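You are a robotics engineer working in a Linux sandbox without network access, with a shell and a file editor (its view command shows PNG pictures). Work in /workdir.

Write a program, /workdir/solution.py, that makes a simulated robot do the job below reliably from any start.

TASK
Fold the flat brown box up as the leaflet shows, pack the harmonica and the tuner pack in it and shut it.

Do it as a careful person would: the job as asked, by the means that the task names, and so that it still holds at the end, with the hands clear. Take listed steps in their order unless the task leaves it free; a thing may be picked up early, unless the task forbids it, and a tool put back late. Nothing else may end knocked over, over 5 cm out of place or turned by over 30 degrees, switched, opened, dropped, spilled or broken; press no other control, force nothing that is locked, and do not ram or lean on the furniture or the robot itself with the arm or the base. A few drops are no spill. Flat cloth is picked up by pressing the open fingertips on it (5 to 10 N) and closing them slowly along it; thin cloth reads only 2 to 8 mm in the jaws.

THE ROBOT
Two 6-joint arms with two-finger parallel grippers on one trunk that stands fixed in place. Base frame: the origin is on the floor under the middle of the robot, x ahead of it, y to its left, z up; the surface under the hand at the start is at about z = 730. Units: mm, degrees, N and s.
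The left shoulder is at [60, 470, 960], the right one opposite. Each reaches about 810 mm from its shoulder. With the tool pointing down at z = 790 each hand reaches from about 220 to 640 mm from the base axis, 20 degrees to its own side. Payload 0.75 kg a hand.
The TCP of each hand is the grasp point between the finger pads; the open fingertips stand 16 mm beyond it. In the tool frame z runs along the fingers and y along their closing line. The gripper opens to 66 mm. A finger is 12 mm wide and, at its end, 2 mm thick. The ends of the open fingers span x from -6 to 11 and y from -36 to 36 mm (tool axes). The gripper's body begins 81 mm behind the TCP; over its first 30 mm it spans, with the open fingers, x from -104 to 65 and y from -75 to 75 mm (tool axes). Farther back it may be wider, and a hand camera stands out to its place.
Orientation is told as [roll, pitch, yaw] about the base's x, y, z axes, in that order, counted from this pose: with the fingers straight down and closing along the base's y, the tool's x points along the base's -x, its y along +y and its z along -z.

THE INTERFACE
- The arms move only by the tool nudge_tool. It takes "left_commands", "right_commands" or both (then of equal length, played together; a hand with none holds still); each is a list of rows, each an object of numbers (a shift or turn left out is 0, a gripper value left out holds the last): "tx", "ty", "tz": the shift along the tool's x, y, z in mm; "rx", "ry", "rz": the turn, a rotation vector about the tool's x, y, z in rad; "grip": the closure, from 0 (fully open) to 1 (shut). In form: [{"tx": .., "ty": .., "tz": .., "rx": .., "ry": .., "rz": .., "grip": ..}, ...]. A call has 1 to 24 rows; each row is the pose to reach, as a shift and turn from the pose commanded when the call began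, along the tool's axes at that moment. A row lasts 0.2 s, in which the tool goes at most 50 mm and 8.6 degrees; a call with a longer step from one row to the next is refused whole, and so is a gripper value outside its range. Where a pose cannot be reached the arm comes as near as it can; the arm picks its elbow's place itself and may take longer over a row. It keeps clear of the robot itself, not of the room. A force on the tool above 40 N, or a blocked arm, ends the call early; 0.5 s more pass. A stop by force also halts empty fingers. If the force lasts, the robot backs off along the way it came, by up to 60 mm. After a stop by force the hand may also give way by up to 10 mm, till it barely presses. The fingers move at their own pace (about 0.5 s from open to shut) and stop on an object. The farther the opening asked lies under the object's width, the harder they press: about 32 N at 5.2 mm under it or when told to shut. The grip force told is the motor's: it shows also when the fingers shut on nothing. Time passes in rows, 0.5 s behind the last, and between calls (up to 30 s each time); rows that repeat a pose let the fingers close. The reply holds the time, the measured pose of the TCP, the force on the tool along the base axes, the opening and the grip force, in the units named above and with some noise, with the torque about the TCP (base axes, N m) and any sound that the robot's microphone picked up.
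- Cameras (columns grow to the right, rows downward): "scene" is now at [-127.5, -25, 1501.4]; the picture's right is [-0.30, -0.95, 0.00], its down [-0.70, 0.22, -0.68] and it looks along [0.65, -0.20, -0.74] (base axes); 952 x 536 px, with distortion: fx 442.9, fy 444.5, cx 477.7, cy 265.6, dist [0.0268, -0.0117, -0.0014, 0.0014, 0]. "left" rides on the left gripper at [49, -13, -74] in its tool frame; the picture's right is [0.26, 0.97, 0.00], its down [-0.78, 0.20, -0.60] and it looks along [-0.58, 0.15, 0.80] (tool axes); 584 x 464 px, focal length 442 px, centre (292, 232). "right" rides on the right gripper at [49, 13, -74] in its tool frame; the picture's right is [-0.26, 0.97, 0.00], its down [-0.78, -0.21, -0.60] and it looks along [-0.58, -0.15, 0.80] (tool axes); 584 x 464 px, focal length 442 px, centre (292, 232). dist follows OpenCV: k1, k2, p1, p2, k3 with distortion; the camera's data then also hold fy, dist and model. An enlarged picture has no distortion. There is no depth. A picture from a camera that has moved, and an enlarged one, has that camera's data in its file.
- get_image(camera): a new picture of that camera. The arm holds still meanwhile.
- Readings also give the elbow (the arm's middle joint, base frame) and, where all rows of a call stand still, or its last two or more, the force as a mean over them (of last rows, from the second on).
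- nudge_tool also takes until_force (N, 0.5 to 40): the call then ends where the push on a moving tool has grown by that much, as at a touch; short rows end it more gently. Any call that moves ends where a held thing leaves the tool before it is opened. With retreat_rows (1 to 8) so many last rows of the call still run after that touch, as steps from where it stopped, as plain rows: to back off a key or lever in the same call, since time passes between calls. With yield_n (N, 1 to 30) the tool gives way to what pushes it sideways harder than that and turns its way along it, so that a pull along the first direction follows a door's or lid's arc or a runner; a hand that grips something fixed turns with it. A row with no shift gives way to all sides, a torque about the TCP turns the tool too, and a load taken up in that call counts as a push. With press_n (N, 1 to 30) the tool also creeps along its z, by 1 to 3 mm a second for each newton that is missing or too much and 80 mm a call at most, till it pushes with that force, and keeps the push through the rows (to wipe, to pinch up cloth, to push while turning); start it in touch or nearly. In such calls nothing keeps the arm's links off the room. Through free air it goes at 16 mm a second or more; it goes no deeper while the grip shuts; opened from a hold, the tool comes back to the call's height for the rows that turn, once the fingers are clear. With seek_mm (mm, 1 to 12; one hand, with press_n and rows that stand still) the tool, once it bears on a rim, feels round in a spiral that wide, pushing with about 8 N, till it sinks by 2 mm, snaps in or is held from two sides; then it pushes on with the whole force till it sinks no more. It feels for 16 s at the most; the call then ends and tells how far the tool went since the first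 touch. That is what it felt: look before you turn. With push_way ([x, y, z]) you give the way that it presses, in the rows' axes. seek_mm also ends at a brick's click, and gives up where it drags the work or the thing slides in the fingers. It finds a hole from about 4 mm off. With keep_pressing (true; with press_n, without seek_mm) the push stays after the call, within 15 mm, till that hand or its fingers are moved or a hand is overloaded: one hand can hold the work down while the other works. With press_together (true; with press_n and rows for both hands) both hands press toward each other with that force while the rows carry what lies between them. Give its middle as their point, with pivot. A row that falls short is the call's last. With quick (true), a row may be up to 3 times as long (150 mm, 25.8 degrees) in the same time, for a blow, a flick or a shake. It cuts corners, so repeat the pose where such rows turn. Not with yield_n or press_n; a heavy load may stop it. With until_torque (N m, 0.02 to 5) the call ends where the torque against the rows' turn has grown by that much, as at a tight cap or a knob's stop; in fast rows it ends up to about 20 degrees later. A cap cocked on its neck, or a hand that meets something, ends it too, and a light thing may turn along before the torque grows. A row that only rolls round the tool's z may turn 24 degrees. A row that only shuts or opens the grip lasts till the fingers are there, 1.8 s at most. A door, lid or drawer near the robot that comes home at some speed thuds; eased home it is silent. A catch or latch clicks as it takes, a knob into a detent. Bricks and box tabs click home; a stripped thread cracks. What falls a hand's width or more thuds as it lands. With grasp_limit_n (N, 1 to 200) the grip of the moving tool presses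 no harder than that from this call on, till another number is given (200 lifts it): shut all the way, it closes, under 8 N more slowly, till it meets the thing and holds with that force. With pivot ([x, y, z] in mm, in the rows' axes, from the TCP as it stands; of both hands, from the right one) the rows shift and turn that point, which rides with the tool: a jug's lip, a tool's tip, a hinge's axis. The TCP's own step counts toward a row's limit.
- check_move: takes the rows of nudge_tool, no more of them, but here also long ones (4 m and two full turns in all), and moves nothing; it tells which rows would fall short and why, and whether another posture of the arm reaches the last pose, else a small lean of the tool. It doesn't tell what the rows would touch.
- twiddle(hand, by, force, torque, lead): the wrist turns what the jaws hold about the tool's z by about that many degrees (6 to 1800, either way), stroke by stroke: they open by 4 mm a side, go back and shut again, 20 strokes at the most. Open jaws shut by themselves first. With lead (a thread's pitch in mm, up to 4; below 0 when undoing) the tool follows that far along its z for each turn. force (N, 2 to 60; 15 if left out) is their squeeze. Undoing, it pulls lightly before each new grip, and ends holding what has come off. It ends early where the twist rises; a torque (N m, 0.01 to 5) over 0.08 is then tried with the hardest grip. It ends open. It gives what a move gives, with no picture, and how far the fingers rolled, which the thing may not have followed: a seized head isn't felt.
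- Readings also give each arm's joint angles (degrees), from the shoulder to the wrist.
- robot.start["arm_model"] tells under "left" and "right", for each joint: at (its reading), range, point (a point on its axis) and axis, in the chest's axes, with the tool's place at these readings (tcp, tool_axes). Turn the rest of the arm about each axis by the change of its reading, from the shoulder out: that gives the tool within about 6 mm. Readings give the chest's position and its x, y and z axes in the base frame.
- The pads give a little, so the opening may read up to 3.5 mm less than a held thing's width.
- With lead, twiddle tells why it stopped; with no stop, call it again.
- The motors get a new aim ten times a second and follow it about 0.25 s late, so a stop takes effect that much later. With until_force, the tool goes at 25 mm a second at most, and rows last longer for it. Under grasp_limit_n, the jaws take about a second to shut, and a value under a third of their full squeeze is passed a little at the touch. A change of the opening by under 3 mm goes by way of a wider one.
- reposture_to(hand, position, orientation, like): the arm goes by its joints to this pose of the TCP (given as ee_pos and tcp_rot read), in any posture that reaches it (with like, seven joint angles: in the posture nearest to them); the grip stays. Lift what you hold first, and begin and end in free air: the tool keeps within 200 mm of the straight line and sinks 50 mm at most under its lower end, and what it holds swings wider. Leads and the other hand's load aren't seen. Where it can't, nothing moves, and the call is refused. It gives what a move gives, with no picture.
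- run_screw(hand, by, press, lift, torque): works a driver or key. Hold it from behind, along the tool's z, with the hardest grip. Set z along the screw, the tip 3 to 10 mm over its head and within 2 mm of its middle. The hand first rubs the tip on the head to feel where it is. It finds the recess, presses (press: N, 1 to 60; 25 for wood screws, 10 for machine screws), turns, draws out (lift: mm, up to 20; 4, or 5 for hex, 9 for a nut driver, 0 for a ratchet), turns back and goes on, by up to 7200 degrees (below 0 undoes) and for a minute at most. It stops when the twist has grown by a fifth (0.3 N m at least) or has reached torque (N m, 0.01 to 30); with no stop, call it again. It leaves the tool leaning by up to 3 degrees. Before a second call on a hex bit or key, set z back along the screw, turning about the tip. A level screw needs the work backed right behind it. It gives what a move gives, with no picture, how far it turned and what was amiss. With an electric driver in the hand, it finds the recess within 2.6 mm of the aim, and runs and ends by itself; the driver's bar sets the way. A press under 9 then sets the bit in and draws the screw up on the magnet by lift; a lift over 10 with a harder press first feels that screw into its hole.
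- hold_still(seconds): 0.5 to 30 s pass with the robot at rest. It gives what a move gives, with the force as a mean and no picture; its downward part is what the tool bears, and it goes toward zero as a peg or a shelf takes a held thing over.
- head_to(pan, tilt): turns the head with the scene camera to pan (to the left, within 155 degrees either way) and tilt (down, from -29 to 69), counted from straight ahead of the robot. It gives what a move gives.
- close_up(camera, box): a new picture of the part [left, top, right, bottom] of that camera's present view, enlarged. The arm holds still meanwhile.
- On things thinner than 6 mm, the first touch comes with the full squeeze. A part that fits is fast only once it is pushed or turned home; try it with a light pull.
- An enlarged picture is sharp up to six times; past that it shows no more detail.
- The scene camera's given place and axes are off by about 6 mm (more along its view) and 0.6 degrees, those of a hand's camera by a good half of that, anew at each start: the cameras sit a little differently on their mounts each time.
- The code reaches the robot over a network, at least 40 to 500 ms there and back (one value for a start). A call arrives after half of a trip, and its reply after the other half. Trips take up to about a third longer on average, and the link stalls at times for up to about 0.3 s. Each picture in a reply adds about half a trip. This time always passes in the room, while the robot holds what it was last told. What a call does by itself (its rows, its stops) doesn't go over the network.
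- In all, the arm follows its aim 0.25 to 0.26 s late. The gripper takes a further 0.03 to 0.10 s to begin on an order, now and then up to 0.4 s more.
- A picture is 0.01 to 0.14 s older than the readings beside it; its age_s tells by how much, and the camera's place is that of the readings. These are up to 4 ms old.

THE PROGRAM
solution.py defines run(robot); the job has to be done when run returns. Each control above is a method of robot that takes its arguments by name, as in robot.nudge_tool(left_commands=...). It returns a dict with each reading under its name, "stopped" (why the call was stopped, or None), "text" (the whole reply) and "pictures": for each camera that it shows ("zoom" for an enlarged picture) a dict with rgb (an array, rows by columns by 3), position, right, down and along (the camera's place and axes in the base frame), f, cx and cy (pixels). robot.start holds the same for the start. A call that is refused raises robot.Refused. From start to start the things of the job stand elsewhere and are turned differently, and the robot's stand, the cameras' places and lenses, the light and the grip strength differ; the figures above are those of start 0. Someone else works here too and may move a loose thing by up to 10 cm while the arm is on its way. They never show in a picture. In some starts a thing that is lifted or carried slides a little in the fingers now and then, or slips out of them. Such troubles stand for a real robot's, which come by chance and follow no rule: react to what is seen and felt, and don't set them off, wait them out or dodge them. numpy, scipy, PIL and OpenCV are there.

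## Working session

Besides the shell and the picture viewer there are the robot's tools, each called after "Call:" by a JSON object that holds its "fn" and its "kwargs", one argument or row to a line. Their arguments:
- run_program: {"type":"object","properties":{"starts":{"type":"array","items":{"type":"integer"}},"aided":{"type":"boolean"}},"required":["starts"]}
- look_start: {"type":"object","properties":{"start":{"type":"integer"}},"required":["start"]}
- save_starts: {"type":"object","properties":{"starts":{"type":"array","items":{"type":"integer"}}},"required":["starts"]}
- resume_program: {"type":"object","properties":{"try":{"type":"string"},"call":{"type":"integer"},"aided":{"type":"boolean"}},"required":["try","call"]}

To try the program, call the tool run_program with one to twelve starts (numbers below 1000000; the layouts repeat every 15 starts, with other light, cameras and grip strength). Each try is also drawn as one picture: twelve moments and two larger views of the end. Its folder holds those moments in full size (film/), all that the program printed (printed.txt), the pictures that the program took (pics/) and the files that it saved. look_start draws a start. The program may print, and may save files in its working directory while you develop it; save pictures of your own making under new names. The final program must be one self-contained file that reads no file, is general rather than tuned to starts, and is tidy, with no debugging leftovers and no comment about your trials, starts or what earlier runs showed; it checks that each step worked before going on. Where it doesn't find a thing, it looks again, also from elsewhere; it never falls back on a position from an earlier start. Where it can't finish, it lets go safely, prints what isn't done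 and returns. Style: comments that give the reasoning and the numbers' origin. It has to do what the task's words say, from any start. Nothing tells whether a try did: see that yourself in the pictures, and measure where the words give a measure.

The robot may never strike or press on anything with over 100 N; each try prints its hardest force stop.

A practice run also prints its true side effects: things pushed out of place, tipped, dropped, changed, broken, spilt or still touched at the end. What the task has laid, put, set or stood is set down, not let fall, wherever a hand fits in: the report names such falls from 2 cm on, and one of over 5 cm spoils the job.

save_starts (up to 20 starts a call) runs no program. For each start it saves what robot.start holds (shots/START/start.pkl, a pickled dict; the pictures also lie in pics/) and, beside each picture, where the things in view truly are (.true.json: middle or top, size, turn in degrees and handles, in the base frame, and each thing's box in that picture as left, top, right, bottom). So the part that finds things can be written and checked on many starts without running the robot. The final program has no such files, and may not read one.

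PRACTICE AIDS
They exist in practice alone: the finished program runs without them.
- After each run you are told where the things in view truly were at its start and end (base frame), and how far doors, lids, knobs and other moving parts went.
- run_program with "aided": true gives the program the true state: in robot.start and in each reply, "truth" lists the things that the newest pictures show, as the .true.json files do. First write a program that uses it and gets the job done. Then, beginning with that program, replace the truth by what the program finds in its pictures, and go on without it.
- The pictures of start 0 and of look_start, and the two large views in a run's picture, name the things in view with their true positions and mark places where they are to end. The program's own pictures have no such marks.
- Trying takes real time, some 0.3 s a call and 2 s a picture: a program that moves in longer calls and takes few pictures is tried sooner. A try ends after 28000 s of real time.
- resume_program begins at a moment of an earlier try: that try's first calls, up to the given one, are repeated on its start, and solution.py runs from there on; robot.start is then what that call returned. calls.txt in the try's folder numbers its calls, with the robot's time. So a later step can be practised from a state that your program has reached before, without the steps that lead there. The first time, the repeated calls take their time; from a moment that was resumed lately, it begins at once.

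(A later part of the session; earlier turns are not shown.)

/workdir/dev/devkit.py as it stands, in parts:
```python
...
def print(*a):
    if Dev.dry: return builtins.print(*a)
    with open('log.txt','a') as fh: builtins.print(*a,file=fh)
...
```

Call:
{"fn": "run_program", "kwargs": {
  "starts": [22,23,24,25,26,27,28,29],
  "aided": true
}}

```text
start 22: the program ran to its end; ended at 534 s after 219 calls; force stops 0; side effects: none; picture: runs/052_start22/film.png
truly, at the start (base frame, mm): flat brown box middle [365.0, 115.0, 739.0], turned 180.0 degrees; harmonica middle [447.0, 383.0, 748.0], turned -59.0 degrees; flat brown box inside top [365.0, 114.0, 741.0], turned 180.0 degrees; tuner pack middle [439.0, -267.0, 749.0], turned 132.0 degrees; flat brown box back wall middle [364.0, 7.0, 739.0], turned to -0.0 degrees (shut 90.0, open 0.0); flat brown box lid middle [363.0, -96.0, 739.0], turned to 0.0 degrees (shut 90.0, open 0.0); black work board middle [364.0, 38.0, 734.0], turned -90.0 degrees; flat brown box right lid wing middle [261.0, -98.0, 739.0], turned to 0.0 degrees (shut 90.0, open 0.0); flat brown box right back ear middle [251.0, 9.0, 739.0], turned to 0.0 degrees (shut 90.0, open 0.0); flat brown box left lid wing middle [466.0, -100.0, 739.0], turned to 0.0 degrees (shut 90.0, open 0.0); flat brown box left back ear middle [477.0, 7.0, 739.0], turned to 0.0 degrees (shut 90.0, open 0.0); flat brown box lid flap middle [363.0, -194.0, 739.0], turned to 0.0 degrees (shut 90.0, open 0.0); flat brown box front wall middle [366.0, 224.0, 739.0], turned to -0.0 degrees (shut 90.0, open 0.0); flat brown box wall top middle [366.0, 254.0, 739.0], turned to -0.0 degrees (shut 90.0, open 0.0); flat brown box inner wall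 middle [366.0, 283.0, 739.0], turned to -0.0 degrees (shut 90.0, open 0.0); flat brown box right side middle [252.0, 116.0, 739.0], turned to -0.0 degrees (shut 90.0, open 0.0)
truly, at the end (base frame, mm): flat brown box middle [381.0, 131.0, 739.0], turned -177.0 degrees; harmonica middle [413.0, 133.0, 751.0], turned -87.0 degrees; flat brown box wall top middle [377.0, 209.0, 793.0], turned to 83.1 degrees (shut 90.0, open 0.0); flat brown box front wall middle [377.0, 212.0, 766.0], turned to 89.5 degrees (shut 90.0, open 0.0); flat brown box inner wall middle [377.0, 205.0, 767.0], turned to 96.1 degrees (shut 90.0, open 0.0); flat brown box lid flap middle [378.0, 201.0, 764.0], turned to 85.1 degrees (shut 90.0, open 0.0); flat brown box back wall middle [386.0, 48.0, 766.0], turned to 87.8 degrees (shut 90.0, open 0.0); flat brown box right front ear middle [320.0, 206.0, 766.0], turned to 89.6 degrees (shut 90.0, open 0.0); flat brown box left back ear middle [442.0, 55.0, 765.0], turned to 89.5 degrees (shut 90.0, open 0.0); flat brown box lid middle [382.0, 124.0, 789.0], turned to 94.7 degrees (shut 90.0, open 0.0); flat brown box right back ear middle [328.0, 49.0, 766.0], turned to 89.5 degrees (shut 90.0, open 0.0); black work board middle [365.0, 38.0, 734.0], turned -90.0 degrees; flat brown box left lid wing middle [461.0, 130.0, 769.0], turned to 96.7 degrees (shut 90.0, open 0.0); flat brown box left side middle [467.0, 135.0, 766.0], turned to 91.2 degrees (shut 90.0, open 0.0); flat brown box right lid wing middle [300.0, 122.0, 769.0], turned to 90.9 degrees (shut 90.0, open 0.0); flat brown box right side middle [295.0, 126.0, 766.0], turned to 90.0 degrees (shut 90.0, open 0.0)
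truly, parts that move: flat brown box back wall turns from 90 (shut) to 0 (open) degrees: -0 at the start, -3.3 to 90.5 on the way, 87.8 at the end; flat brown box lid turns from 90 (shut) to 0 (open) degrees: 0 at the start, -4.2 to 94.7 on the way, 94.7 at the end; flat brown box right lid wing turns from 90 (shut) to 0 (open) degrees: 0 at the start, 0 to 157.5 on the way, 90.9 at the end; flat brown box right back ear turns from 90 (shut) to 0 (open) degrees: 0 at the start, -36.4 to 160.1 on the way, 89.5 at the end; flat brown box left lid wing turns from 90 (shut) to 0 (open) degrees: 0 at the start, 0 to 167.4 on the way, 96.7 at the end; flat brown box left back ear turns from 90 (shut) to 0 (open) degrees: 0 at the start, -32.6 to 158.8 on the way, 89.5 at the end; flat brown box lid flap turns from 90 (shut) to 0 (open) degrees: 0 at the start, -3 to 126 on the way, 85.1 at the end; flat brown box front wall turns from 90 (shut) to 0 (open) degrees: -0 at the start, -0 to 90.6 on the way, 89.5 at the end

start 23: the program ran to its end; ended at 574 s after 251 calls; force stops 1, the hardest at 40 N; side effects: none; picture: runs/052_start23/film.png
truly, at the start (base frame, mm): flat brown box middle [339.0, -3.0, 739.0], turned -179.0 degrees; harmonica middle [248.0, 332.0, 748.0], turned 93.0 degrees; flat brown box inside top [339.0, -4.0, 741.0], turned -179.0 degrees; tuner pack middle [272.0, -417.0, 749.0], turned -155.0 degrees; flat brown box left lid wing middle [445.0, -216.0, 739.0], turned to 0.0 degrees (shut 90.0, open 0.0); flat brown box lid middle [342.0, -214.0, 739.0], turned to 0.0 degrees (shut 90.0, open 0.0); flat brown box lid flap middle [344.0, -312.0, 739.0], turned to 0.0 degrees (shut 90.0, open 0.0); flat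 brown box left back ear middle [454.0, -108.0, 739.0], turned to 0.0 degrees (shut 90.0, open 0.0); flat brown box back wall middle [341.0, -111.0, 739.0], turned to -0.0 degrees (shut 90.0, open 0.0); flat brown box right lid wing middle [240.0, -219.0, 739.0], turned to 0.0 degrees (shut 90.0, open 0.0); black work board middle [340.0, -80.0, 734.0], turned -89.0 degrees; flat brown box right front ear middle [224.0, 103.0, 739.0], turned to -0.0 degrees (shut 90.0, open 0.0); flat brown box front wall middle [337.0, 106.0, 739.0], turned to -0.0 degrees (shut 90.0, open 0.0); flat brown box right back ear middle [228.0, -112.0, 739.0], turned to 0.0 degrees (shut 90.0, open 0.0); flat brown box right side middle [226.0, -5.0, 739.0], turned to -0.0 degrees (shut 90.0, open 0.0); flat brown box wall top middle [337.0, 135.0, 739.0], turned to -0.0 degrees (shut 90.0, open 0.0)
truly, at the end (base frame, mm): flat brown box middle [405.0, 14.0, 739.0], turned -180.0 degrees; harmonica middle [441.0, 22.0, 751.0], turned 91.0 degrees; flat brown box inside top [405.0, 12.0, 741.0], turned -180.0 degrees; tuner pack middle [380.0, 8.0, 752.0], turned -90.0 degrees; flat brown box lid flap middle [405.0, -53.0, 949.0], turned to 13.1 degrees (shut 90.0, open 0.0); flat brown box lid middle [405.0, -82.0, 856.0], turned to 52.1 degrees (shut 90.0, open 0.0); flat brown box left lid wing middle [484.0, -61.0, 854.0], turned to 96.4 degrees (shut 90.0, open 0.0); flat brown box wall top middle [405.0, 92.0, 793.0], turned to 82.3 degrees (shut 90.0, open 0.0); flat brown box right lid wing middle [324.0, -61.0, 854.0], turned to 93.6 degrees (shut 90.0, open 0.0); flat brown box front wall middle [405.0, 96.0, 766.0], turned to 89.5 degrees (shut 90.0, open 0.0); flat brown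 box inner wall middle [405.0, 89.0, 767.0], turned to 96.9 degrees (shut 90.0, open 0.0); flat brown box right front ear middle [348.0, 92.0, 766.0], turned to 89.6 degrees (shut 90.0, open 0.0); flat brown box back wall middle [405.0, -84.0, 761.0], turned to 52.1 degrees (shut 90.0, open 0.0); flat brown box left back ear middle [462.0, -65.0, 766.0], turned to 88.1 degrees (shut 90.0, open 0.0); flat brown box right back ear middle [348.0, -66.0, 766.0], turned to 87.5 degrees (shut 90.0, open 0.0); flat brown box left side middle [491.0, 14.0, 766.0], turned to 90.5 degrees (shut 90.0, open 0.0)
truly, parts that move: flat brown box left lid wing turns from 90 (shut) to 0 (open) degrees: 0 at the start, 0 to 169.3 on the way, 96.4 at the end; flat brown box lid turns from 90 (shut) to 0 (open) degrees: 0 at the start, -3 to 87.4 on the way, 52.1 at the end; flat brown box lid flap turns from 90 (shut) to 0 (open) degrees: 0 at the start, -3.1 to 101.1 on the way, 13.1 at the end; flat brown box left back ear turns from 90 (shut) to 0 (open) degrees: 0 at the start, -22.5 to 160.6 on the way, 88.1 at the end; flat brown box back wall turns from 90 (shut) to 0 (open) degrees: -0 at the start, -2.2 to 91.2 on the way, 52.1 at the end; flat brown box right lid wing turns from 90 (shut) to 0 (open) degrees: 0 at the start, 0 to 165.5 on the way, 93.6 at the end; flat brown box right front ear turns from 90 (shut) to 0 (open) degrees: -0 at the start, -46.7 to 160.1 on the way, 89.6 at the end; flat brown box front wall turns from 90 (shut) to 0 (open) degrees: -0 at the start, -0.1 to 90.7 on the way, 89.5 at the end

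start 24: the program ran to its end; ended at 524 s after 218 calls; force stops 0; side effects: none; picture: runs/052_start24/film.png
truly, at the start (base frame, mm): flat brown box middle [445.0, 104.0, 739.0], turned -180.0 degrees; harmonica middle [436.0, 441.0, 748.0], turned -140.0 degrees; flat brown box inside top [445.0, 102.0, 741.0], turned -180.0 degrees; tuner pack middle [372.0, -299.0, 749.0], turned 132.0 degrees; flat brown box right back ear middle [333.0, -4.0, 739.0], turned to 0.0 degrees (shut 90.0, open 0.0); flat brown box right lid wing middle [344.0, -111.0, 739.0], turned to 0.0 degrees (shut 90.0, open 0.0); flat brown box back wall middle [446.0, -4.0, 739.0], turned to -0.0 degrees (shut 90.0, open 0.0); flat brown box lid middle [446.0, -107.0, 739.0], turned to 0.0 degrees (shut 90.0, open 0.0); black work board middle [446.0, 26.0, 734.0], turned -90.0 degrees; flat brown box right side middle [332.0, 103.0, 739.0], turned to -0.0 degrees (shut 90.0, open 0.0); flat brown box lid flap middle [447.0, -206.0, 739.0], turned to 0.0 degrees (shut 90.0, open 0.0); flat brown box left lid wing middle [549.0, -110.0, 739.0], turned to 0.0 degrees (shut 90.0, open 0.0); flat brown box left back ear middle [559.0, -3.0, 739.0], turned to 0.0 degrees (shut 90.0, open 0.0); flat brown box right front ear middle [332.0, 211.0, 739.0], turned to -0.0 degrees (shut 90.0, open 0.0); flat brown box front wall middle [445.0, 212.0, 739.0], turned to -0.0 degrees (shut 90.0, open 0.0); flat brown box wall top middle [445.0, 242.0, 739.0], turned to -0.0 degrees (shut 90.0, open 0.0)
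truly, at the end (base frame, mm): flat brown box middle [384.0, 119.0, 739.0], turned -177.0 degrees; harmonica middle [419.0, 119.0, 751.0], turned 92.0 degrees; flat brown box wall top middle [381.0, 198.0, 793.0], turned to 81.5 degrees (shut 90.0, open 0.0); flat brown box front wall middle [381.0, 201.0, 766.0], turned to 89.5 degrees (shut 90.0, open 0.0); flat brown box inner wall middle [381.0, 194.0, 767.0], turned to 97.7 degrees (shut 90.0, open 0.0); flat brown box lid flap middle [381.0, 189.0, 764.0], turned to 85.1 degrees (shut 90.0, open 0.0); flat brown box right front ear middle [324.0, 195.0, 765.0], turned to 89.6 degrees (shut 90.0, open 0.0); flat brown box back wall middle [388.0, 37.0, 766.0], turned to 87.8 degrees (shut 90.0, open 0.0); flat brown box lid middle [385.0, 112.0, 789.0], turned to 94.7 degrees (shut 90.0, open 0.0); flat brown box right back ear middle [332.0, 38.0, 765.0], turned to 89.5 degrees (shut 90.0, open 0.0); flat brown box left lid wing middle [465.0, 118.0, 769.0], turned to 95.6 degrees (shut 90.0, open 0.0); flat brown box left side middle [470.0, 123.0, 766.0], turned to 91.3 degrees (shut 90.0, open 0.0); black work board middle [446.0, 27.0, 734.0], turned -90.0 degrees; flat brown box right lid wing middle [303.0, 111.0, 769.0], turned to 89.5 degrees (shut 90.0, open 0.0); flat brown box right side middle [299.0, 115.0, 766.0], turned to 91.2 degrees (shut 90.0, open 0.0); box leaflet middle [775.0, 29.0, 863.0], turned -90.0 degrees
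truly, parts that move: flat brown box right back ear turns from 90 (shut) to 0 (open) degrees: 0 at the start, -43.7 to 158.8 on the way, 89.5 at the end; flat brown box right lid wing turns from 90 (shut) to 0 (open) degrees: 0 at the start, 0 to 155.5 on the way, 89.5 at the end; flat brown box back wall turns from 90 (shut) to 0 (open) degrees: -0 at the start, -4.1 to 90.5 on the way, 87.8 at the end; flat brown box lid turns from 90 (shut) to 0 (open) degrees: 0 at the start, -3 to 94.7 on the way, 94.7 at the end; flat brown box right side turns from 90 (shut) to 0 (open) degrees: -0 at the start, -0 to 150.5 on the way, 91.2 at the end; flat brown box lid flap turns from 90 (shut) to 0 (open) degrees: 0 at the start, -1.5 to 127.8 on the way, 85.1 at the end; flat brown box left lid wing turns from 90 (shut) to 0 (open) degrees: 0 at the start, 0 to 166.5 on the way, 95.6 at the end; flat brown box left back ear turns from 90 (shut) to 0 (open) degrees: 0 at the start, -38 to 162.6 on the way, 89.5 at the end

start 25: the program ran to its end; ended at 352 s after 146 calls; force stops 4, the hardest at 42 N; side effects: none; picture: runs/052_start25/film.png
truly, at the start (base frame, mm): flat brown box middle [421.0, 91.0, 739.0], turned -180.0 degrees; harmonica middle [455.0, 367.0, 748.0], turned 4.0 degrees; flat brown box inside top [421.0, 89.0, 741.0], turned -180.0 degrees; tuner pack middle [430.0, -360.0, 749.0], turned 117.0 degrees; flat brown box lid middle [422.0, -121.0, 739.0], turned to 0.0 degrees (shut 90.0, open 0.0); flat brown box right lid wing middle [319.0, -124.0, 739.0], turned to 0.0 degrees (shut 90.0, open 0.0); flat brown box lid flap middle [422.0, -219.0, 739.0], turned to 0.0 degrees (shut 90.0, open 0.0); flat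 brown box back wall middle [421.0, -18.0, 739.0], turned to -0.0 degrees (shut 90.0, open 0.0); flat brown box left lid wing middle [524.0, -124.0, 739.0], turned to 0.0 degrees (shut 90.0, open 0.0); flat brown box right back ear middle [308.0, -17.0, 739.0], turned to 0.0 degrees (shut 90.0, open 0.0); black work board middle [421.0, 13.0, 734.0], turned -90.0 degrees; flat brown box left back ear middle [534.0, -17.0, 739.0], turned to 0.0 degrees (shut 90.0, open 0.0); flat brown box right front ear middle [308.0, 198.0, 739.0], turned to -0.0 degrees (shut 90.0, open 0.0); flat brown box wall top middle [421.0, 229.0, 739.0], turned to -0.0 degrees (shut 90.0, open 0.0); flat brown box right side middle [308.0, 90.0, 739.0], turned to -0.0 degrees (shut 90.0, open 0.0); flat brown box inner wall middle [421.0, 258.0, 739.0], turned to -0.0 degrees (shut 90.0, open 0.0)
truly, at the end (base frame, mm): flat brown box middle [429.0, 85.0, 739.0], turned -171.0 degrees; harmonica middle [413.0, 378.0, 748.0], turned 7.0 degrees; flat brown box inside top [429.0, 84.0, 741.0], turned -171.0 degrees; tuner pack middle [426.0, -349.0, 749.0], turned 120.0 degrees; flat brown box wall top middle [409.0, 211.0, 760.0], turned to 154.2 degrees (shut 90.0, open 0.0); flat brown box left front ear middle [490.0, 157.0, 772.0], turned to 124.7 degrees (shut 90.0, open 0.0); flat brown box inner wall middle [414.0, 182.0, 755.0], turned to 14.9 degrees (shut 90.0, open 0.0); flat brown box front wall middle [412.0, 190.0, 750.0], turned to 22.3 degrees (shut 90.0, open 0.0); flat brown box right front ear middle [352.0, 133.0, 769.0], turned to 130.1 degrees (shut 90.0, open 0.0); flat brown box left side middle [523.0, 100.0, 765.0], turned to 71.5 degrees (shut 90.0, open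 0.0); flat brown box right side middle [339.0, 71.0, 766.0], turned to 80.4 degrees (shut 90.0, open 0.0); flat brown box lid middle [463.0, -123.0, 740.0], turned to -0.8 degrees (shut 90.0, open 0.0); flat brown box right back ear middle [342.0, -34.0, 763.0], turned to -28.5 degrees (shut 90.0, open 0.0); flat brown box back wall middle [446.0, -22.0, 740.0], turned to 0.6 degrees (shut 90.0, open 0.0); flat brown box left back ear middle [540.0, -6.0, 764.0], turned to -0.9 degrees (shut 90.0, open 0.0); black work board middle [396.0, 23.0, 734.0], turned -87.0 degrees
truly, parts that move: flat brown box lid turns from 90 (shut) to 0 (open) degrees: 0 at the start, -0.9 to 6.1 on the way, -0.8 at the end; flat brown box right lid wing turns from 90 (shut) to 0 (open) degrees: 0 at the start, 0 to 7.2 on the way, 1.2 at the end; flat brown box lid flap turns from 90 (shut) to 0 (open) degrees: 0 at the start, 0 to 0 on the way, -0 at the end; flat brown box back wall turns from 90 (shut) to 0 (open) degrees: -0 at the start, -0.1 to 15.8 on the way, 0.6 at the end; flat brown box left lid wing turns from 90 (shut) to 0 (open) degrees: 0 at the start, 0 to 0.2 on the way, 0.1 at the end; flat brown box right back ear turns from 90 (shut) to 0 (open) degrees: 0 at the start, -54.5 to 1.5 on the way, -28.5 at the end; flat brown box left back ear turns from 90 (shut) to 0 (open) degrees: 0 at the start, -13.2 to 0.1 on the way, -0.9 at the end; flat brown box right front ear turns from 90 (shut) to 0 (open) degrees: -0 at the start, -54.6 to 158 on the way, 130.1 at the end

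start 26: the program ran to its end; ended at 308 s after 122 calls; force stops 3, the hardest at 43 N; side effects: none; picture: runs/052_start26/film.png
truly, at the start (base frame, mm): flat brown box middle [357.0, -40.0, 739.0], turned 178.0 degrees; harmonica middle [293.0, 250.0, 748.0], turned -42.0 degrees; flat brown box inside top [356.0, -42.0, 741.0], turned 178.0 degrees; tuner pack middle [395.0, -497.0, 749.0], turned -176.0 degrees; flat brown box right front ear middle [247.0, 71.0, 739.0], turned to -0.0 degrees (shut 90.0, open 0.0); flat brown box right side middle [243.0, -37.0, 739.0], turned to -0.0 degrees (shut 90.0, open 0.0); flat brown box front wall middle [360.0, 68.0, 739.0], turned to -0.0 degrees (shut 90.0, open 0.0); flat brown box wall top middle [361.0, 98.0, 739.0], turned to -0.0 degrees (shut 90.0, open 0.0); flat brown box inner wall middle [362.0, 127.0, 739.0], turned to -0.0 degrees (shut 90.0, open 0.0); flat brown box back wall middle [353.0, -149.0, 739.0], turned to -0.0 degrees (shut 90.0, open 0.0); flat brown box right back ear middle [240.0, -144.0, 739.0], turned to 0.0 degrees (shut 90.0, open 0.0); flat brown box lid middle [349.0, -252.0, 739.0], turned to 0.0 degrees (shut 90.0, open 0.0); flat brown box right lid wing middle [247.0, -251.0, 739.0], turned to 0.0 degrees (shut 90.0, open 0.0); black work board middle [354.0, -118.0, 734.0], turned -92.0 degrees; flat brown box left front ear middle [473.0, 63.0, 739.0], turned to -0.0 degrees (shut 90.0, open 0.0); flat brown box left side middle [470.0, -44.0, 739.0], turned to -0.0 degrees (shut 90.0, open 0.0)
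truly, at the end (base frame, mm): flat brown box middle [389.0, -61.0, 739.0], turned -175.0 degrees; harmonica middle [293.0, 250.0, 748.0], turned -42.0 degrees; flat brown box inside top [389.0, -63.0, 741.0], turned -175.0 degrees; tuner pack middle [395.0, -497.0, 749.0], turned -176.0 degrees; flat brown box inner wall middle [379.0, 40.0, 811.0], turned to 13.0 degrees (shut 90.0, open 0.0); flat brown box wall top middle [378.0, 52.0, 785.0], turned to 51.6 degrees (shut 90.0, open 0.0); flat brown box left front ear middle [438.0, 23.0, 766.0], turned to 87.5 degrees (shut 90.0, open 0.0); flat brown box front wall middle [380.0, 36.0, 760.0], turned to 51.7 degrees (shut 90.0, open 0.0); flat brown box right front ear middle [325.0, 12.0, 765.0], turned to 88.3 degrees (shut 90.0, open 0.0); flat brown box lid middle [408.0, -272.0, 740.0], turned to -0.4 degrees (shut 90.0, open 0.0); flat brown box left side middle [475.0, -53.0, 766.0], turned to 90.2 degrees (shut 90.0, open 0.0); flat brown box left back ear middle [496.0, -157.0, 766.0], turned to -22.2 degrees (shut 90.0, open 0.0); flat brown box back wall middle [399.0, -169.0, 740.0], turned to 0.3 degrees (shut 90.0, open 0.0); flat brown box right back ear middle [297.0, -173.0, 766.0], turned to -31.7 degrees (shut 90.0, open 0.0); flat brown box left lid wing middle [511.0, -266.0, 740.0], turned to 0.1 degrees (shut 90.0, open 0.0); flat brown box right side middle [303.0, -69.0, 766.0], turned to 91.2 degrees (shut 90.0, open 0.0)
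truly, parts that move: flat brown box right front ear turns from 90 (shut) to 0 (open) degrees: -0 at the start, -58.4 to 161.3 on the way, 88.3 at the end; flat brown box right side turns from 90 (shut) to 0 (open) degrees: -0 at the start, -0 to 154.7 on the way, 91.2 at the end; flat brown box front wall turns from 90 (shut) to 0 (open) degrees: -0 at the start, -0 to 90.5 on the way, 51.7 at the end; flat brown box wall top turns from 90 (shut) to 0 (open) degrees: -0 at the start, -0 to 96.6 on the way, 51.6 at the end; flat brown box inner wall turns from 90 (shut) to 0 (open) degrees: -0 at the start, -1.5 to 21.9 on the way, 13 at the end; flat brown box back wall turns from 90 (shut) to 0 (open) degrees: -0 at the start, -0.1 to 15.3 on the way, 0.3 at the end; flat brown box right back ear turns from 90 (shut) to 0 (open) degrees: 0 at the start, -58.4 to 1.5 on the way, -31.7 at the end; flat brown box lid turns from 90 (shut) to 0 (open) degrees: 0 at the start, -0.8 to 0.1 on the way, -0.4 at the end

start 27: the program ran to its end; ended at 448 s after 217 calls; force stops 0; side effects: none; picture: runs/052_start27/film.png
truly, at the start (base frame, mm): flat brown box middle [395.0, 1.0, 739.0], turned 180.0 degrees; harmonica middle [347.0, 319.0, 748.0], turned 97.0 degrees; flat brown box inside top [395.0, -1.0, 741.0], turned 180.0 degrees; tuner pack middle [315.0, -486.0, 749.0], turned 62.0 degrees; flat brown box lid middle [395.0, -211.0, 739.0], turned to 0.0 degrees (shut 90.0, open 0.0); flat brown box right lid wing middle [292.0, -214.0, 739.0], turned to 0.0 degrees (shut 90.0, open 0.0); flat brown box lid flap middle [395.0, -309.0, 739.0], turned to 0.0 degrees (shut 90.0, open 0.0); flat brown box back wall middle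 [395.0, -108.0, 739.0], turned to -0.0 degrees (shut 90.0, open 0.0); flat brown box right back ear middle [282.0, -107.0, 739.0], turned to 0.0 degrees (shut 90.0, open 0.0); flat brown box left lid wing middle [497.0, -214.0, 739.0], turned to 0.0 degrees (shut 90.0, open 0.0); flat brown box right front ear middle [282.0, 108.0, 739.0], turned to -0.0 degrees (shut 90.0, open 0.0); flat brown box front wall middle [395.0, 109.0, 739.0], turned to -0.0 degrees (shut 90.0, open 0.0); flat brown box wall top middle [395.0, 139.0, 739.0], turned to -0.0 degrees (shut 90.0, open 0.0); black work board middle [395.0, -77.0, 734.0], turned -90.0 degrees; flat brown box inner wall middle [395.0, 168.0, 739.0], turned to -0.0 degrees (shut 90.0, open 0.0); flat brown box right side middle [282.0, 1.0, 739.0], turned to -0.0 degrees (shut 90.0, open 0.0)
truly, at the end (base frame, mm): flat brown box middle [384.0, 19.0, 739.0], turned -179.0 degrees; harmonica middle [418.0, 19.0, 751.0], turned 91.0 degrees; flat brown box wall top middle [383.0, 97.0, 793.0], turned to 82.4 degrees (shut 90.0, open 0.0); flat brown box front wall middle [383.0, 100.0, 766.0], turned to 89.5 degrees (shut 90.0, open 0.0); flat brown box inner wall middle [383.0, 93.0, 767.0], turned to 96.8 degrees (shut 90.0, open 0.0); flat brown box lid flap middle [383.0, 89.0, 764.0], turned to 85.3 degrees (shut 90.0, open 0.0); flat brown box back wall middle [386.0, -64.0, 766.0], turned to 87.8 degrees (shut 90.0, open 0.0); flat brown box right front ear middle [326.0, 96.0, 765.0], turned to 89.6 degrees (shut 90.0, open 0.0); flat brown box lid middle [384.0, 12.0, 789.0], turned to 94.5 degrees (shut 90.0, open 0.0); flat brown box right back ear middle [329.0, -61.0, 765.0], turned to 89.5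 degrees (shut 90.0, open 0.0); black work board middle [395.0, -77.0, 734.0], turned -90.0 degrees; flat brown box left lid wing middle [464.0, 16.0, 769.0], turned to 96.9 degrees (shut 90.0, open 0.0); flat brown box left side middle [470.0, 20.0, 766.0], turned to 91.1 degrees (shut 90.0, open 0.0); flat brown box right lid wing middle [304.0, 13.0, 769.0], turned to 94.1 degrees (shut 90.0, open 0.0); flat brown box right side middle [298.0, 17.0, 766.0], turned to 91.3 degrees (shut 90.0, open 0.0); box leaflet middle [726.0, -85.0, 863.0], turned -92.0 degrees
truly, parts that move: flat brown box lid turns from 90 (shut) to 0 (open) degrees: 0 at the start, -3.2 to 94.5 on the way, 94.5 at the end; flat brown box right lid wing turns from 90 (shut) to 0 (open) degrees: 0 at the start, 0 to 164.1 on the way, 94.1 at the end; flat brown box lid flap turns from 90 (shut) to 0 (open) degrees: 0 at the start, -5.5 to 125.8 on the way, 85.3 at the end; flat brown box back wall turns from 90 (shut) to 0 (open) degrees: -0 at the start, -3 to 90.5 on the way, 87.8 at the end; flat brown box right back ear turns from 90 (shut) to 0 (open) degrees: 0 at the start, -58.2 to 163.7 on the way, 89.5 at the end; flat brown box left lid wing turns from 90 (shut) to 0 (open) degrees: 0 at the start, 0 to 168.1 on the way, 96.9 at the end; flat brown box right front ear turns from 90 (shut) to 0 (open) degrees: -0 at the start, -58.2 to 160.1 on the way, 89.6 at the end; flat brown box front wall turns from 90 (shut) to 0 (open) degrees: -0 at the start, -0 to 90.5 on the way, 89.5 at the end

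start 28: the program ran to its end; ended at 279 s after 319 calls; force stops 2, the hardest at 54 N; side effects: none; picture: runs/052_start28/film.png
truly, at the start (base frame, mm): flat brown box middle [499.0, 19.0, 739.0], turned 180.0 degrees; harmonica middle [483.0, 355.0, 748.0], turned 177.0 degrees; flat brown box inside top [499.0, 17.0, 741.0], turned 180.0 degrees; tuner pack middle [536.0, -363.0, 749.0], turned -121.0 degrees; flat brown box right front ear middle [386.0, 127.0, 739.0], turned to -0.0 degrees (shut 90.0, open 0.0); flat brown box right side middle [386.0, 19.0, 739.0], turned to -0.0 degrees (shut 90.0, open 0.0); flat brown box right back ear middle [385.0, -88.0, 739.0], turned to 0.0 degrees (shut 90.0, open 0.0); flat brown box right lid wing middle [395.0, -195.0, 739.0], turned to 0.0 degrees (shut 90.0, open 0.0); flat brown box front wall middle [500.0, 127.0, 739.0], turned to -0.0 degrees (shut 90.0, open 0.0); flat brown box wall top middle [500.0, 157.0, 739.0], turned to -0.0 degrees (shut 90.0, open 0.0); flat brown box inner wall middle [500.0, 186.0, 739.0], turned to -0.0 degrees (shut 90.0, open 0.0); flat brown box back wall middle [498.0, -89.0, 739.0], turned to -0.0 degrees (shut 90.0, open 0.0); flat brown box lid middle [498.0, -192.0, 739.0], turned to 0.0 degrees (shut 90.0, open 0.0); black work board middle [498.0, -59.0, 734.0], turned -90.0 degrees; flat brown box lid flap middle [497.0, -291.0, 739.0], turned to 0.0 degrees (shut 90.0, open 0.0); flat brown box left front ear middle [613.0, 126.0, 739.0], turned to -0.0 degrees (shut 90.0, open 0.0)
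truly, at the end (base frame, mm): flat brown box middle [429.0, 30.0, 739.0], turned 178.0 degrees; harmonica middle [484.0, 355.0, 748.0], turned 177.0 degrees; flat brown box inside top [429.0, 28.0, 741.0], turned 178.0 degrees; tuner pack middle [538.0, -363.0, 749.0], turned -121.0 degrees; flat brown box lid middle [422.0, -182.0, 739.0], turned to 0.0 degrees (shut 90.0, open 0.0); flat brown box wall top middle [433.0, 168.0, 739.0], turned to -0.1 degrees (shut 90.0, open 0.0); flat brown box front wall middle [432.0, 138.0, 739.0], turned to 0.0 degrees (shut 90.0, open 0.0); flat brown box inner wall middle [434.0, 197.0, 739.0], turned to 0.0 degrees (shut 90.0, open 0.0); flat brown box back wall middle [425.0, -79.0, 739.0], turned to -0.0 degrees (shut 90.0, open 0.0); flat brown box left lid wing middle [524.0, -188.0, 740.0], turned to 0.1 degrees (shut 90.0, open 0.0); flat brown box left back ear middle [538.0, -82.0, 740.0], turned to 0.0 degrees (shut 90.0, open 0.0); flat brown box left front ear middle [545.0, 133.0, 740.0], turned to 0.0 degrees (shut 90.0, open 0.0); black work board middle [501.0, -59.0, 734.0], turned -90.0 degrees; flat brown box lid flap middle [419.0, -280.0, 739.0], turned to 0.0 degrees (shut 90.0, open 0.0); flat brown box right lid wing middle [319.0, -182.0, 740.0], turned to 0.1 degrees (shut 90.0, open 0.0); flat brown box right front ear middle [319.0, 141.0, 739.0], turned to 0.0 degrees (shut 90.0, open 0.0)
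truly, parts that move: flat brown box right front ear turns from 90 (shut) to 0 (open) degrees: -0 at the start, -0 to -0 on the way, 0 at the end; flat brown box right side turns from 90 (shut) to 0 (open) degrees: -0 at the start, -0 to -0 on the way, 0 at the end; flat brown box right back ear turns from 90 (shut) to 0 (open) degrees: 0 at the start, 0 to 0 on the way, 0 at the end; flat brown box right lid wing turns from 90 (shut) to 0 (open) degrees: 0 at the start, 0 to 0.1 on the way, 0.1 at the end; flat brown box front wall turns from 90 (shut) to 0 (open) degrees: -0 at the start, -0 to -0 on the way, 0 at the end; flat brown box wall top turns from 90 (shut) to 0 (open) degrees: -0 at the start, -0.2 to 0.4 on the way, -0.1 at the end; flat brown box inner wall turns from 90 (shut) to 0 (open) degrees: -0 at the start, -0 to 0.2 on the way, 0 at the end; flat brown box back wall turns from 90 (shut) to 0 (open) degrees: -0 at the start, -0.1 to -0 on the way, -0 at the end

start 29: the program ran to its end; ended at 457 s after 172 calls; force stops 0; side effects: none; picture: runs/052_start29/film.png
truly, at the start (base frame, mm): flat brown box middle [445.0, 100.0, 739.0], turned -177.0 degrees; harmonica middle [425.0, 378.0, 748.0], turned 32.0 degrees; flat brown box inside top [445.0, 98.0, 741.0], turned -177.0 degrees; tuner pack middle [406.0, -313.0, 749.0], turned 85.0 degrees; flat brown box inner wall middle [435.0, 267.0, 739.0], turned to -0.0 degrees (shut 90.0, open 0.0); flat brown box wall top middle [436.0, 238.0, 739.0], turned to -0.0 degrees (shut 90.0, open 0.0); flat brown box front wall middle [438.0, 208.0, 739.0], turned to -0.0 degrees (shut 90.0, open 0.0); flat brown box right back ear middle [338.0, -14.0, 739.0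], turned to 0.0 degrees (shut 90.0, open 0.0); flat brown box right front ear middle [325.0, 201.0, 739.0], turned to -0.0 degrees (shut 90.0, open 0.0); flat brown box right lid wing middle [355.0, -120.0, 739.0], turned to 0.0 degrees (shut 90.0, open 0.0); flat brown box right side middle [332.0, 93.0, 739.0], turned to -0.0 degrees (shut 90.0, open 0.0); flat brown box left front ear middle [551.0, 214.0, 739.0], turned to -0.0 degrees (shut 90.0, open 0.0); flat brown box back wall middle [451.0, -8.0, 739.0], turned to -0.0 degrees (shut 90.0, open 0.0); black work board middle [449.0, 22.0, 734.0], turned -87.0 degrees; flat brown box lid middle [457.0, -111.0, 739.0], turned to 0.0 degrees (shut 90.0, open 0.0); flat brown box left side middle [558.0, 107.0, 739.0], turned to -0.0 degrees (shut 90.0, open 0.0)
truly, at the end (base frame, mm): flat brown box middle [380.0, 203.0, 739.0], turned -178.0 degrees; harmonica middle [425.0, 378.0, 748.0], turned 32.0 degrees; flat brown box inside top [380.0, 201.0, 741.0], turned -178.0 degrees; tuner pack middle [406.0, -312.0, 749.0], turned 85.0 degrees; flat brown box wall top middle [378.0, 281.0, 793.0], turned to 81.3 degrees (shut 90.0, open 0.0); flat brown box front wall middle [378.0, 284.0, 766.0], turned to 89.5 degrees (shut 90.0, open 0.0); flat brown box inner wall middle [378.0, 277.0, 767.0], turned to 97.8 degrees (shut 90.0, open 0.0); flat brown box left front ear middle [434.0, 283.0, 765.0], turned to 89.6 degrees (shut 90.0, open 0.0); flat brown box right front ear middle [321.0, 279.0, 766.0], turned to 89.6 degrees (shut 90.0, open 0.0); flat brown box left back ear middle [439.0, 126.0, 765.0], turned to 88.8 degrees (shut 90.0, open 0.0); flat brown box lid middle [387.0, -8.0, 740.0],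 turned to -0.1 degrees (shut 90.0, open 0.0); flat brown box right back ear middle [326.0, 120.0, 766.0], turned to 84.6 degrees (shut 90.0, open 0.0); flat brown box back wall middle [384.0, 95.0, 740.0], turned to 0.0 degrees (shut 90.0, open 0.0); black work board middle [449.0, 23.0, 734.0], turned -87.0 degrees; flat brown box left lid wing middle [490.0, -8.0, 740.0], turned to 1.0 degrees (shut 90.0, open 0.0); flat brown box left side middle [466.0, 206.0, 766.0], turned to 91.4 degrees (shut 90.0, open 0.0)
truly, parts that move: flat brown box inner wall turns from 90 (shut) to 0 (open) degrees: -0 at the start, -0 to 100.9 on the way, 97.8 at the end; flat brown box wall top turns from 90 (shut) to 0 (open) degrees: -0 at the start, -0.1 to 96.7 on the way, 81.3 at the end; flat brown box front wall turns from 90 (shut) to 0 (open) degrees: -0 at the start, -0 to 90.5 on the way, 89.5 at the end; flat brown box right back ear turns from 90 (shut) to 0 (open) degrees: 0 at the start, -43.5 to 161.4 on the way, 84.6 at the end; flat brown box right front ear turns from 90 (shut) to 0 (open) degrees: -0 at the start, -43.5 to 160.3 on the way, 89.6 at the end; flat brown box right lid wing turns from 90 (shut) to 0 (open) degrees: 0 at the start, 0 to 0.2 on the way, 0.2 at the end; flat brown box right side turns from 90 (shut) to 0 (open) degrees: -0 at the start, -0 to 150.5 on the way, 90.4 at the end; flat brown box left front ear turns from 90 (shut) to 0 (open) degrees: -0 at the start, -51.8 to 157.8 on the way, 89.6 at the end
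```

```bash
cd /workdir; cat > dev/brief.py <<'E'
import sys,re,glob
for run in sys.argv[1:]:
  for d in sorted(glob.glob('/workdir/runs/'+run+'*')):
    print('####',d.split('/')[-1]); step=''
    for l in open(d+'/log.txt'):
        l=l.rstrip()
        if l.startswith('=='): step=l.split()[1]+'@'+l.split()[-3]; continue
        if 'skim' in l or 'goal' in l or l.startswith('blank') or l.startswith('agreed 1'): continue
        m=re.match(r' \d+ look (\S+) moved',l)
        if m and float(m.group(1))>.55 and 'WRONG' not in l and step.split('@')[0] not in('19',): continue
        if 'heard: click, click' in l: continue
        if l.startswith('Trouble: stopped'): continue
        l=re.sub(r'np.float64','',l); l=re.sub(r'\(the readings.*','',l); l=re.sub(r' in box .*','',l); l=re.sub(r'; the commanded.*','',l)
        print(step,l[:190])
E
python3 dev/brief.py 052
```

```text
#### 052_start22
0@2 agreed 0.96
0@2 calibrated: gauge [ 3.3 -3.5 -0.4] heights [0.6 0.8] board ((0.2), (0.0))
1@20 short [0.6 3.8]
9@95 FAILED
9@95 FAILED
11@129    # 137 right hand out of reach, approached as far as the arm can: row 20 (row 20: the arm would meet the other arm; short by 3.0 mm and 0.0 degrees)
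17@171  174 item harmonica scene err [ 1.9 -2.2  0.4] res [0.8 2.2 2.6]
17@171  177 item harmonica left err [ 2.3 -0.2  0.3] res [0.5 0.6 0.6]
17@171  184 item harmonica scene err [ 1.7 -0.5  0.3] res [0.2 0.2 0.3]
18@184  186 item tuner pack scene err [-2.9  0.2 -0.3] res [0.7 0.9 1.1]
18@184  189 item tuner pack right err None res [5.4 5.5 5.6]
18@184  197 item tuner pack scene err [ 2.   0.4 -0.5] res [0.6 0.9 2.2]
19@197  211 look 0.82 moved [0.8 0.4] err [-0.2 -1.   0.1] lid=64 flap=47 | back 90, lid 61, bear+ 90 | WRONG lid 64/61
19@197  219 look 0.86 moved [0.6 0.7] err [ 0.4 -1.2  0.2] back=88 lid=91 | back 88, lid 95, flap 85 | WRONG lid 91/95
19@197 The box is folded, packed and shut.
#### 052_start23
0@2 agreed 0.95
0@2 calibrated: gauge [-1.3  1.1  0.4] heights [-0.4  0.5] board ((0.0), (0.0))
1@20 short [3.8 5. ]
17@153  156 item harmonica scene err [-2.2 -2.8  0.6] res [0.2 0.5 0.9]
17@153  159 item harmonica left err [-1.8 -1.2  0.6] res [0.5 0.6 0.6]
17@153  166 item harmonica scene err [0.8 0.1 0.2] res [0.1 0.3 0.4]
18@166  168 item tuner pack scene err [ 2.8 -0.3 -0.6] res [1.2 1.4 2. ]
18@166  171 item tuner pack right err [0.9 0.2 0.2] res [0.7 0.8 1.1]
18@166 Trouble: the fingers missed the tuner pack
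18@166   174 trouble: L[26 217 192] e[2 -3 2] F[4 -1 0] g66 R[-117 -427  2] e[0 1 -2] F[2 0 1] g0 | [-0.6 -0.3  0.1] 0
18@166 FAILED
18@166  179 item tuner pack scene err [ 2.7  1.2 -0.4] res [0.9 1.2 1.5]
18@166  182 item tuner pack right err [1.2 1.5 0.5] res [0.6 0.8 1.1]
18@166  189 item tuner pack scene err [ 1.9 -0.1  0.3] res [0.6 0.8 1.1]
19@189  205 look 0.70 moved [ 0.6 -0.4] err [ 0.   0.4 -0.5] lid=66 flap=39 | lid 61, flap 12, bear+ 90, back 90, bear- 90 | WRONG lid 66/61 flap 39/12
19@189 Trouble: the flap is caught on the front wall
19@189   209 trouble: L[-15 54 65] e[-4 -13  7] F[1 0 3] g0 R[-1 -64 41] e[0 -5 -8] F[-3 -4 4] g58 | [-3.   5.4 -0. ] 0 lid 87, flap 20
19@189  212 look 0.61 moved [ 0.1 -3.9] err [  0.3 -36.1  -0.2] back=95 lid=85 | lid 49, flap 14, bear+ 88, back 51, bear- 88 | WRONG lid 85/49 back 95/51
19@189    POSE FROM TRUTH
19@189 FAILED
19@189  218 look 0.74 moved [ 2.1 -1.1] err [ 0.2 -0.1  0.3] lid=63 flap=20 | lid 62, back 90, bear- 90
19@189 Trouble: the flap is caught on the front wall
19@189   222 trouble: L[-16 55 65] e[-6 -12  7] F[1 0 1] g0 R[-2 -61 42] e[-2 -3 -7] F[-2 -3 0] g59 | [-3.8  3.9  0.3] 0 lid 87
19@189  225 look 0.62 moved [-0. -4.] err [ -0.3 -35.4   0.1] back=95 lid=84 | lid 52, back 52, bear- 88 | WRONG lid 84/52 back 95/52
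19@189    POSE FROM TRUTH
19@189 FAILED
19@189  231 look 0.76 moved [5.1 3.1] err [ 0.   0.2 -0.5] lid=64 flap=18 | lid 64, back 88 | WRONG bear- 82/90
19@189 Trouble: the flap is caught on the front wall
19@189   235 trouble: L[-17 53 65] e[-6 -14  6] F[-1 -1 3] g0 R[-2 -61 43] e[-2 -2 -6] F[-3 -3 2] g59 | [-4.   2.2  0.5] 0 lid 87, back 90, bear- 90
19@189  238 look 0.61 moved [ 0.1 -1.8] err [ -0.4 -30.8   0.1] back=90 lid=88 | lid 53, back 52, bear- 88 | WRONG lid 88/53 back 90/52
19@189    POSE FROM TRUTH
19@189 FAILED
19@189  244 look 0.73 moved [2.6 1.9] err [-0.4 -0.1 -0.1] lid=58 flap=20 | lid 58, bear+ 92, back 90, bear- 92
19@189 STOP 247 stopped in row 7 (right hand): the force on the tool passed its limit at 40 N 
19@189   248 trouble: L[-17 52 63] e[0 0 0] F[1 -1 1] g0 R[2 -53 71] e[0 0 0] F[-1 -2 5] g58 | [-3.4 -4.1 -0.1] 0 lid 87, bear+ 109, bear- 109
19@189  251 look 0.60 moved [-0.   0.3] err [ -0.3 -31.2  -0. ] back=90 lid=87 | lid 52, bear+ 88, back 52, bear- 88 | WRONG lid 87/52 back 90/52
19@189    POSE FROM TRUTH
19@189 FAILED
19@189 Not done: shut the lid.
#### 052_start24
0@2 agreed 0.99
0@2 calibrated: gauge [ 0.5 -0.4 -0.2] heights [ 1.9 -0.3] board ((0.3), (0.0))
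1@20 short [2.5 1.7]
9@93 FAILED
9@93 FAILED
17@169  172 item harmonica scene err [-0.1 -3.1 -0.1] res [0.8 0.8 0.8]
17@169  175 item harmonica left err [ 1.3 -2.4 -0.2] res [0.6 0.6 1.3]
17@169  183 item harmonica scene err [ 1.2 -0.   0.2] res [0.1 0.2 0.4]
18@183  185 item tuner pack scene err [-0.9  1.6 -0.2] res [0.6 0.8 0.9]
18@183  188 item tuner pack right err [-1.3  1.6 -0.5] res [0.8 1.  1.1]
18@183  196 item tuner pack scene err [ 2.1  0.2 -0.4] res [0.4 0.6 1.9]
19@196  210 look 0.83 moved [0.7 0.7] err [ 0.1 -0.6 -0.5] lid=60 flap=47 | bear- 90, back 90, lid 58
19@196  218 look 0.80 moved [-0.3  0.7] err [0.8 0.1 0.2] back=88 lid=91 | back 88, lid 95, flap 85 | WRONG lid 91/95
19@196 The box is folded, packed and shut.
#### 052_start25
0@2 agreed 0.98
0@2 calibrated: gauge [-2.1  1.8  0.5] heights [1.  1.3] board ((0.1), (0.0))
1@20 short [2.9 4.4]
4@52 STOP 54 stopped in row 9 (left hand): the force on the tool passed its limit at 40 N 
4@52   55 trouble: L[98 65 13] e[0 0 0] F[-5 2 2] g66 R[-3 -50  6] e[-2 0 0] F[-2 -2 4] g0 | [ 9.1 -2.9 -1.4] 0
4@52 FAILED
4@52 STOP 61 stopped in row 10 (left hand): the force on the tool passed its limit at 40 N 
4@52   62 trouble: L[93 68 9] e[0 0 0] F[-5 3 2] g66 R[-16 -38  6] e[-17 11  0] F[-3 -3 4] g0 | [14.1 -5.3 -1.4] 0
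4@52  65 look 0.86 moved [0.1 0. ] err [-0.2  0.1  0.1] side+=29 |  | WRONG side+ 29/1
4@52 FAILED
4@52  72 look 0.95 moved [-9.4  5. ] err [-0.1 -0.1 -0. ] side+=84 | side+ 84 | WRONG bear+ -11/-1
8@98 STOP 102 stopped in row 10 (left hand): the force on the tool passed its limit at 40 N 
8@98   103 trouble: L[-44 73 51] e[0 0 0] F[0 0 5] g30 R[38 -11  6] e[-2 4 0] F[0 -1 3] g0 | [-0.3  0.8  0. ] 0 fear- 99, top 88, side- 92, inner 22, front 82, fear+ 98, side+ 92
8@98  106 look 0.90 moved [-0.  -1.3] err [-0.2  0.1 -0.1]  | fear- 88, top 47, inner 10, front 48, fear+ 86, side+ 84 | WRONG inner 48/10
8@98 FAILED
8@98 STOP 110 stopped in row 6 (left hand): the force on the tool passed its limit at 42 N 
8@98   111 trouble: L[-44 96 42] e[0 0 0] F[0 2 6] g42 R[34 1 7] e[-8 15 0] F[0 -1 3] g0 | [-2.2  3.1 -1.1] 0 fear- 82, top 107, side- 89, inner 4, front 26
8@98  114 look 0.88 moved [ 0.  -9.4] err [-0.2  0.2  0.1]  | top 57, side- 86, front 36 | WRONG top 65/57 inner 48/5
8@98 FAILED
8@98    # 115 right hand out of reach, approached as far as the arm can: row 16 (row 16: joint 2 at its end (1 is at the shoulder); short by 7.0 mm and 1.0 degrees)
8@98 STOP 126 stopped in row 6 (left hand): the arm was blocked (hand on the other arm)
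8@98   127 trouble: L[-50 91 47] e[0 0 0] F[0 -1 0] g30 R[27 13 7] e[-18 26  0] F[2 0 0] g0 | [0.8 2.2 0.1] 0 fear- 130, top 154, side- 81, inner 15, front 22, fear+ 125, side+ 72
8@98  130 look 0.85 moved [  0.  -10.9] err [-0.1  1.   0. ]  |  | WRONG fear- 80/130 top 74/154 inner 48/15 fear+ 93/125
8@98 FAILED
8@98    # 131 right hand out of reach, approached as far as the arm can: row 16 (row 16: joint 2 at its end (1 is at the shoulder); short by 13.0 mm and 1.0 degrees)
8@98  143 look 0.91 moved [-0.5  1.1] err [ 0.2  1.  -0. ]  |  | WRONG top 45/154 inner 48/15 front 33/22
8@98 FAILED
8@98 FAILED
8@98 Not done: roll the front wall over and lock it; fold the far back ear in; fold the near back ear in; raise the back wall; bend the far wing; bend the near wing; bend the flap; fold the far w
#### 052_start26
0@2 agreed 0.92
0@2 calibrated: gauge [4.6 2.3 0.4] heights [0.8 2.1] board ((0.4), (0.0))
1@20 short [1.4 4.4]
4@52  58 look 0.95 moved [-3.5  1.4] err [ 0.7 -0.4 -0.1] side+=90 | fear+ -22, side+ 90, bear+ -22 | WRONG bear+ -11/-22
8@83 STOP 86 stopped in row 10 (left hand): the force on the tool passed its limit at 42 N 
8@83   87 trouble: L[-41 73 51] e[0 0 0] F[2 -4 4] g32 R[40 -13  5] e[2 -1 -2] F[0 -1 4] g0 | [ 0.  -0.5 -0.1] 0 side- 92, front 82, top 92, inner 14, fear+ 99
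8@83  90 look 0.96 moved [ 0.1 -0.8] err [0.4 0.1 0. ]  | front 48, top 49, inner 6, fear+ 87 | WRONG inner 48/6
8@83 FAILED
8@83  103 look 0.89 moved [ 1.  -0.5] err [ 0.5 -0.3  0. ]  | front 67, top 32, inner 1 | WRONG inner 48/1
8@83 FAILED
8@83 FAILED
8@83 STOP 110 stopped in row 11 (left hand): the force on the tool passed its limit at 40 N 
8@83   111 trouble: L[-49 71 53] e[0 0 0] F[2 -2 4] g32 R[34 -9 5] e[-7 5 -2] F[1 -1 2] g0 | [-0.4 -0.4 -0.1] 0 front 88, top 87, inner 8, fear+ 134
8@83  114 look 0.97 moved [0.3 0.7] err [ 0.2 -0.1 -0.1]  | front 52, top 50, inner 6, fear+ 87 | WRONG top 39/50 inner 48/6
8@83 FAILED
8@83 STOP 118 stopped in row 7 (left hand): the force on the tool passed its limit at 43 N 
8@83   119 trouble: L[-45 73 48] e[0 0 0] F[1 -1 6] g40 R[31 -4 5] e[-10 10 -2] F[-1 -1 5] g0 | [ 0.2 -0.1 -0.2] 0 front 76, top 87, inner 22, fear+ 116, side+ 92
8@83  122 look 0.96 moved [0.1 0.8] err [ 0.3 -0.6 -0. ]  | front 52, top 52, inner 13, fear+ 88 | WRONG top 39/52 inner 46/13
8@83 FAILED
8@83 Not done: roll the front wall over and lock it; fold the far back ear in; fold the near back ear in; raise the back wall; bend the far wing; bend the near wing; bend the flap; fold the far w
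#### 052_start27
0@2 agreed 0.99
0@2 calibrated: gauge [ 0.2 -3.3  0.1] heights [-0.   1.1] board ((0.1), (-0.0))
1@20 short [4.1 4.3]
1@20 short [-0.6 -1.8]
4@72  78 look 0.94 moved [-3.3  1.7] err [0.1 1.  0.1] side+=37 | fear+ -13, side+ 87, bear+ -13 | WRONG side+ 37/87
17@171  174 item harmonica scene err [-1.3 -1.9  1.7] res [0.3 0.4 0.5]
17@171  177 item harmonica left err [-1.6  2.7  0.5] res [0.6 0.6 0.7]
17@171  184 item harmonica scene err [0.5 0.1 0.3] res [0.1 0.2 0.2]
18@184  186 item tuner pack scene err [1.3 1.5 0.4] res [0.6 0.8 1.2]
18@184  189 item tuner pack right err [-1.3  1.4  0.1] res [0.7 0.9 1.1]
18@184  196 item tuner pack scene err [ 2.8 -0.2 -0.2] res [0.3 0.5 0.9]
19@196  209 look 0.72 moved [-0.   0.3] err [ 0.2  0.4 -0.1] lid=62 flap=49 | lid 61, back 90, bear+ 90
19@196  217 look 0.80 moved [0.4 1.5] err [ 0.6 -0.1  0.1] back=88 lid=91 | lid 94, flap 85, back 88 | WRONG lid 91/94 bear- 81/90 bear+ 81/90
19@196 The box is folded, packed and shut.
#### 052_start28
0@2 agreed 0.99
0@2 calibrated: gauge [-5.9  2.7  0.8] heights [1.6 1.1] board ((0.1), (-0.0))
1@20 short [-36.2   1.6]
1@20 short [ 6.3 -5.9]
1@20 STOP 81 stopped in row 1 (left hand): the force on the tool passed its limit at 54 N 
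1@20   82 trouble: L[-98 165 -2] e[0 0 0] F[-6 5 10] g0 R[67 -304  4] e[4 1 4] F[0 0 0] g0 | [ 2.1 -2.1  1.1] 0
1@20 FAILED
1@20 short [ 1.3 14.4]
1@20 STOP 138 stopped in row 1 (right hand): the force on the tool passed its limit at 50 N 
1@20   139 trouble: L[19 131 186] e[-2 3 -4] F[-1 1 0] g66 R[-89 -307  -3] e[0 0 0] F[-4 -2 10] g0 | [ 0.1 -1.1  0. ] 0
1@20 FAILED
1@20 short [ 0.8 13.1]
1@20 short [ 0.8 13.1]
1@20 short [ 0.7 13. ]
1@20 FAILED
1@20 FAILED
1@20 short [ 0.7 13. ]
1@20 short [ 0.7 12.9]
1@20 short [ 0.7 12.9]
1@20 FAILED
1@20 FAILED
1@20 Not done: slide it to the board's edge; start a side's crease; fold the far side up; fold the near side up; fold the near front ear in; fold the far front ear in; raise the front wall; roll 
#### 052_start29
0@2 agreed 0.99
0@2 calibrated: gauge [ 2.2 -0.3 -0. ] heights [1.  0.9] board ((-0.1), (0.0))
1@20 short [-2.7  2.1]
3@56  63 look 0.95 moved [-1.4  1.6] err [ 1.4 -0.  -0.1] side+=91 | fear+ -27, side+ 91, bear+ -27 | WRONG bear+ -11/-27
11@121  128 look 0.42 moved [5.2 0.4] err [  8.7 -32.4  -0.3] back=-1 |
11@121    POSE FROM TRUTH
11@121 Trouble: a place is out of the right hand's reach
11@121   129 trouble: L[-1 -20  5] e[0 0 0] F[1 -1 26] g66 R[-90 -305  35] e[1 0 0] F[-1 -2 2] g64 | [ 0.  0. -0.] 0
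11@121 FAILED
11@121  141 look 0.09 moved [  2.3 -14. ] err [  8.6 -49.   -7.4] back=-7 | bear- 85 | WRONG back -7/0
11@121    POSE FROM TRUTH
11@121 Trouble: a place is out of the right hand's reach
11@121   142 trouble: L[1 -20  5] e[1 2 0] F[2 0 35] g66 R[-91 -307  34] e[0 -1 -1] F[-2 0 2] g64 | [ 0.  0. -0.] 0
11@121 FAILED
11@121  154 look 0.38 moved [2.2 3.6] err [  8.1 -31.2  -0.2] back=-1 |
11@121    POSE FROM TRUTH
11@121 Trouble: a place is out of the right hand's reach
11@121   155 trouble: L[1 -21  5] e[-1 1 0] F[-2 2 32] g66 R[-90 -306  33] e[-1 0 -2] F[-1 0 2] g64 | [ 0.  0. -0.] 0
11@121 FAILED
11@121 Trouble: a place is out of the right hand's reach
11@121   168 trouble: L[1 11 4] e[-2 0 0] F[-2 1 25] g66 R[-24 -287  35] e[-1 0 0] F[-1 -2 1] g64 | [ 0.9 -0.3 -0. ] 0
11@121 FAILED
11@121 Not done: raise the back wall; bend the far wing; bend the near wing; bend the flap; fold the far wing in; fold the near wing in; pack the harmonica; pack the tuner pack; shut the lid.
```

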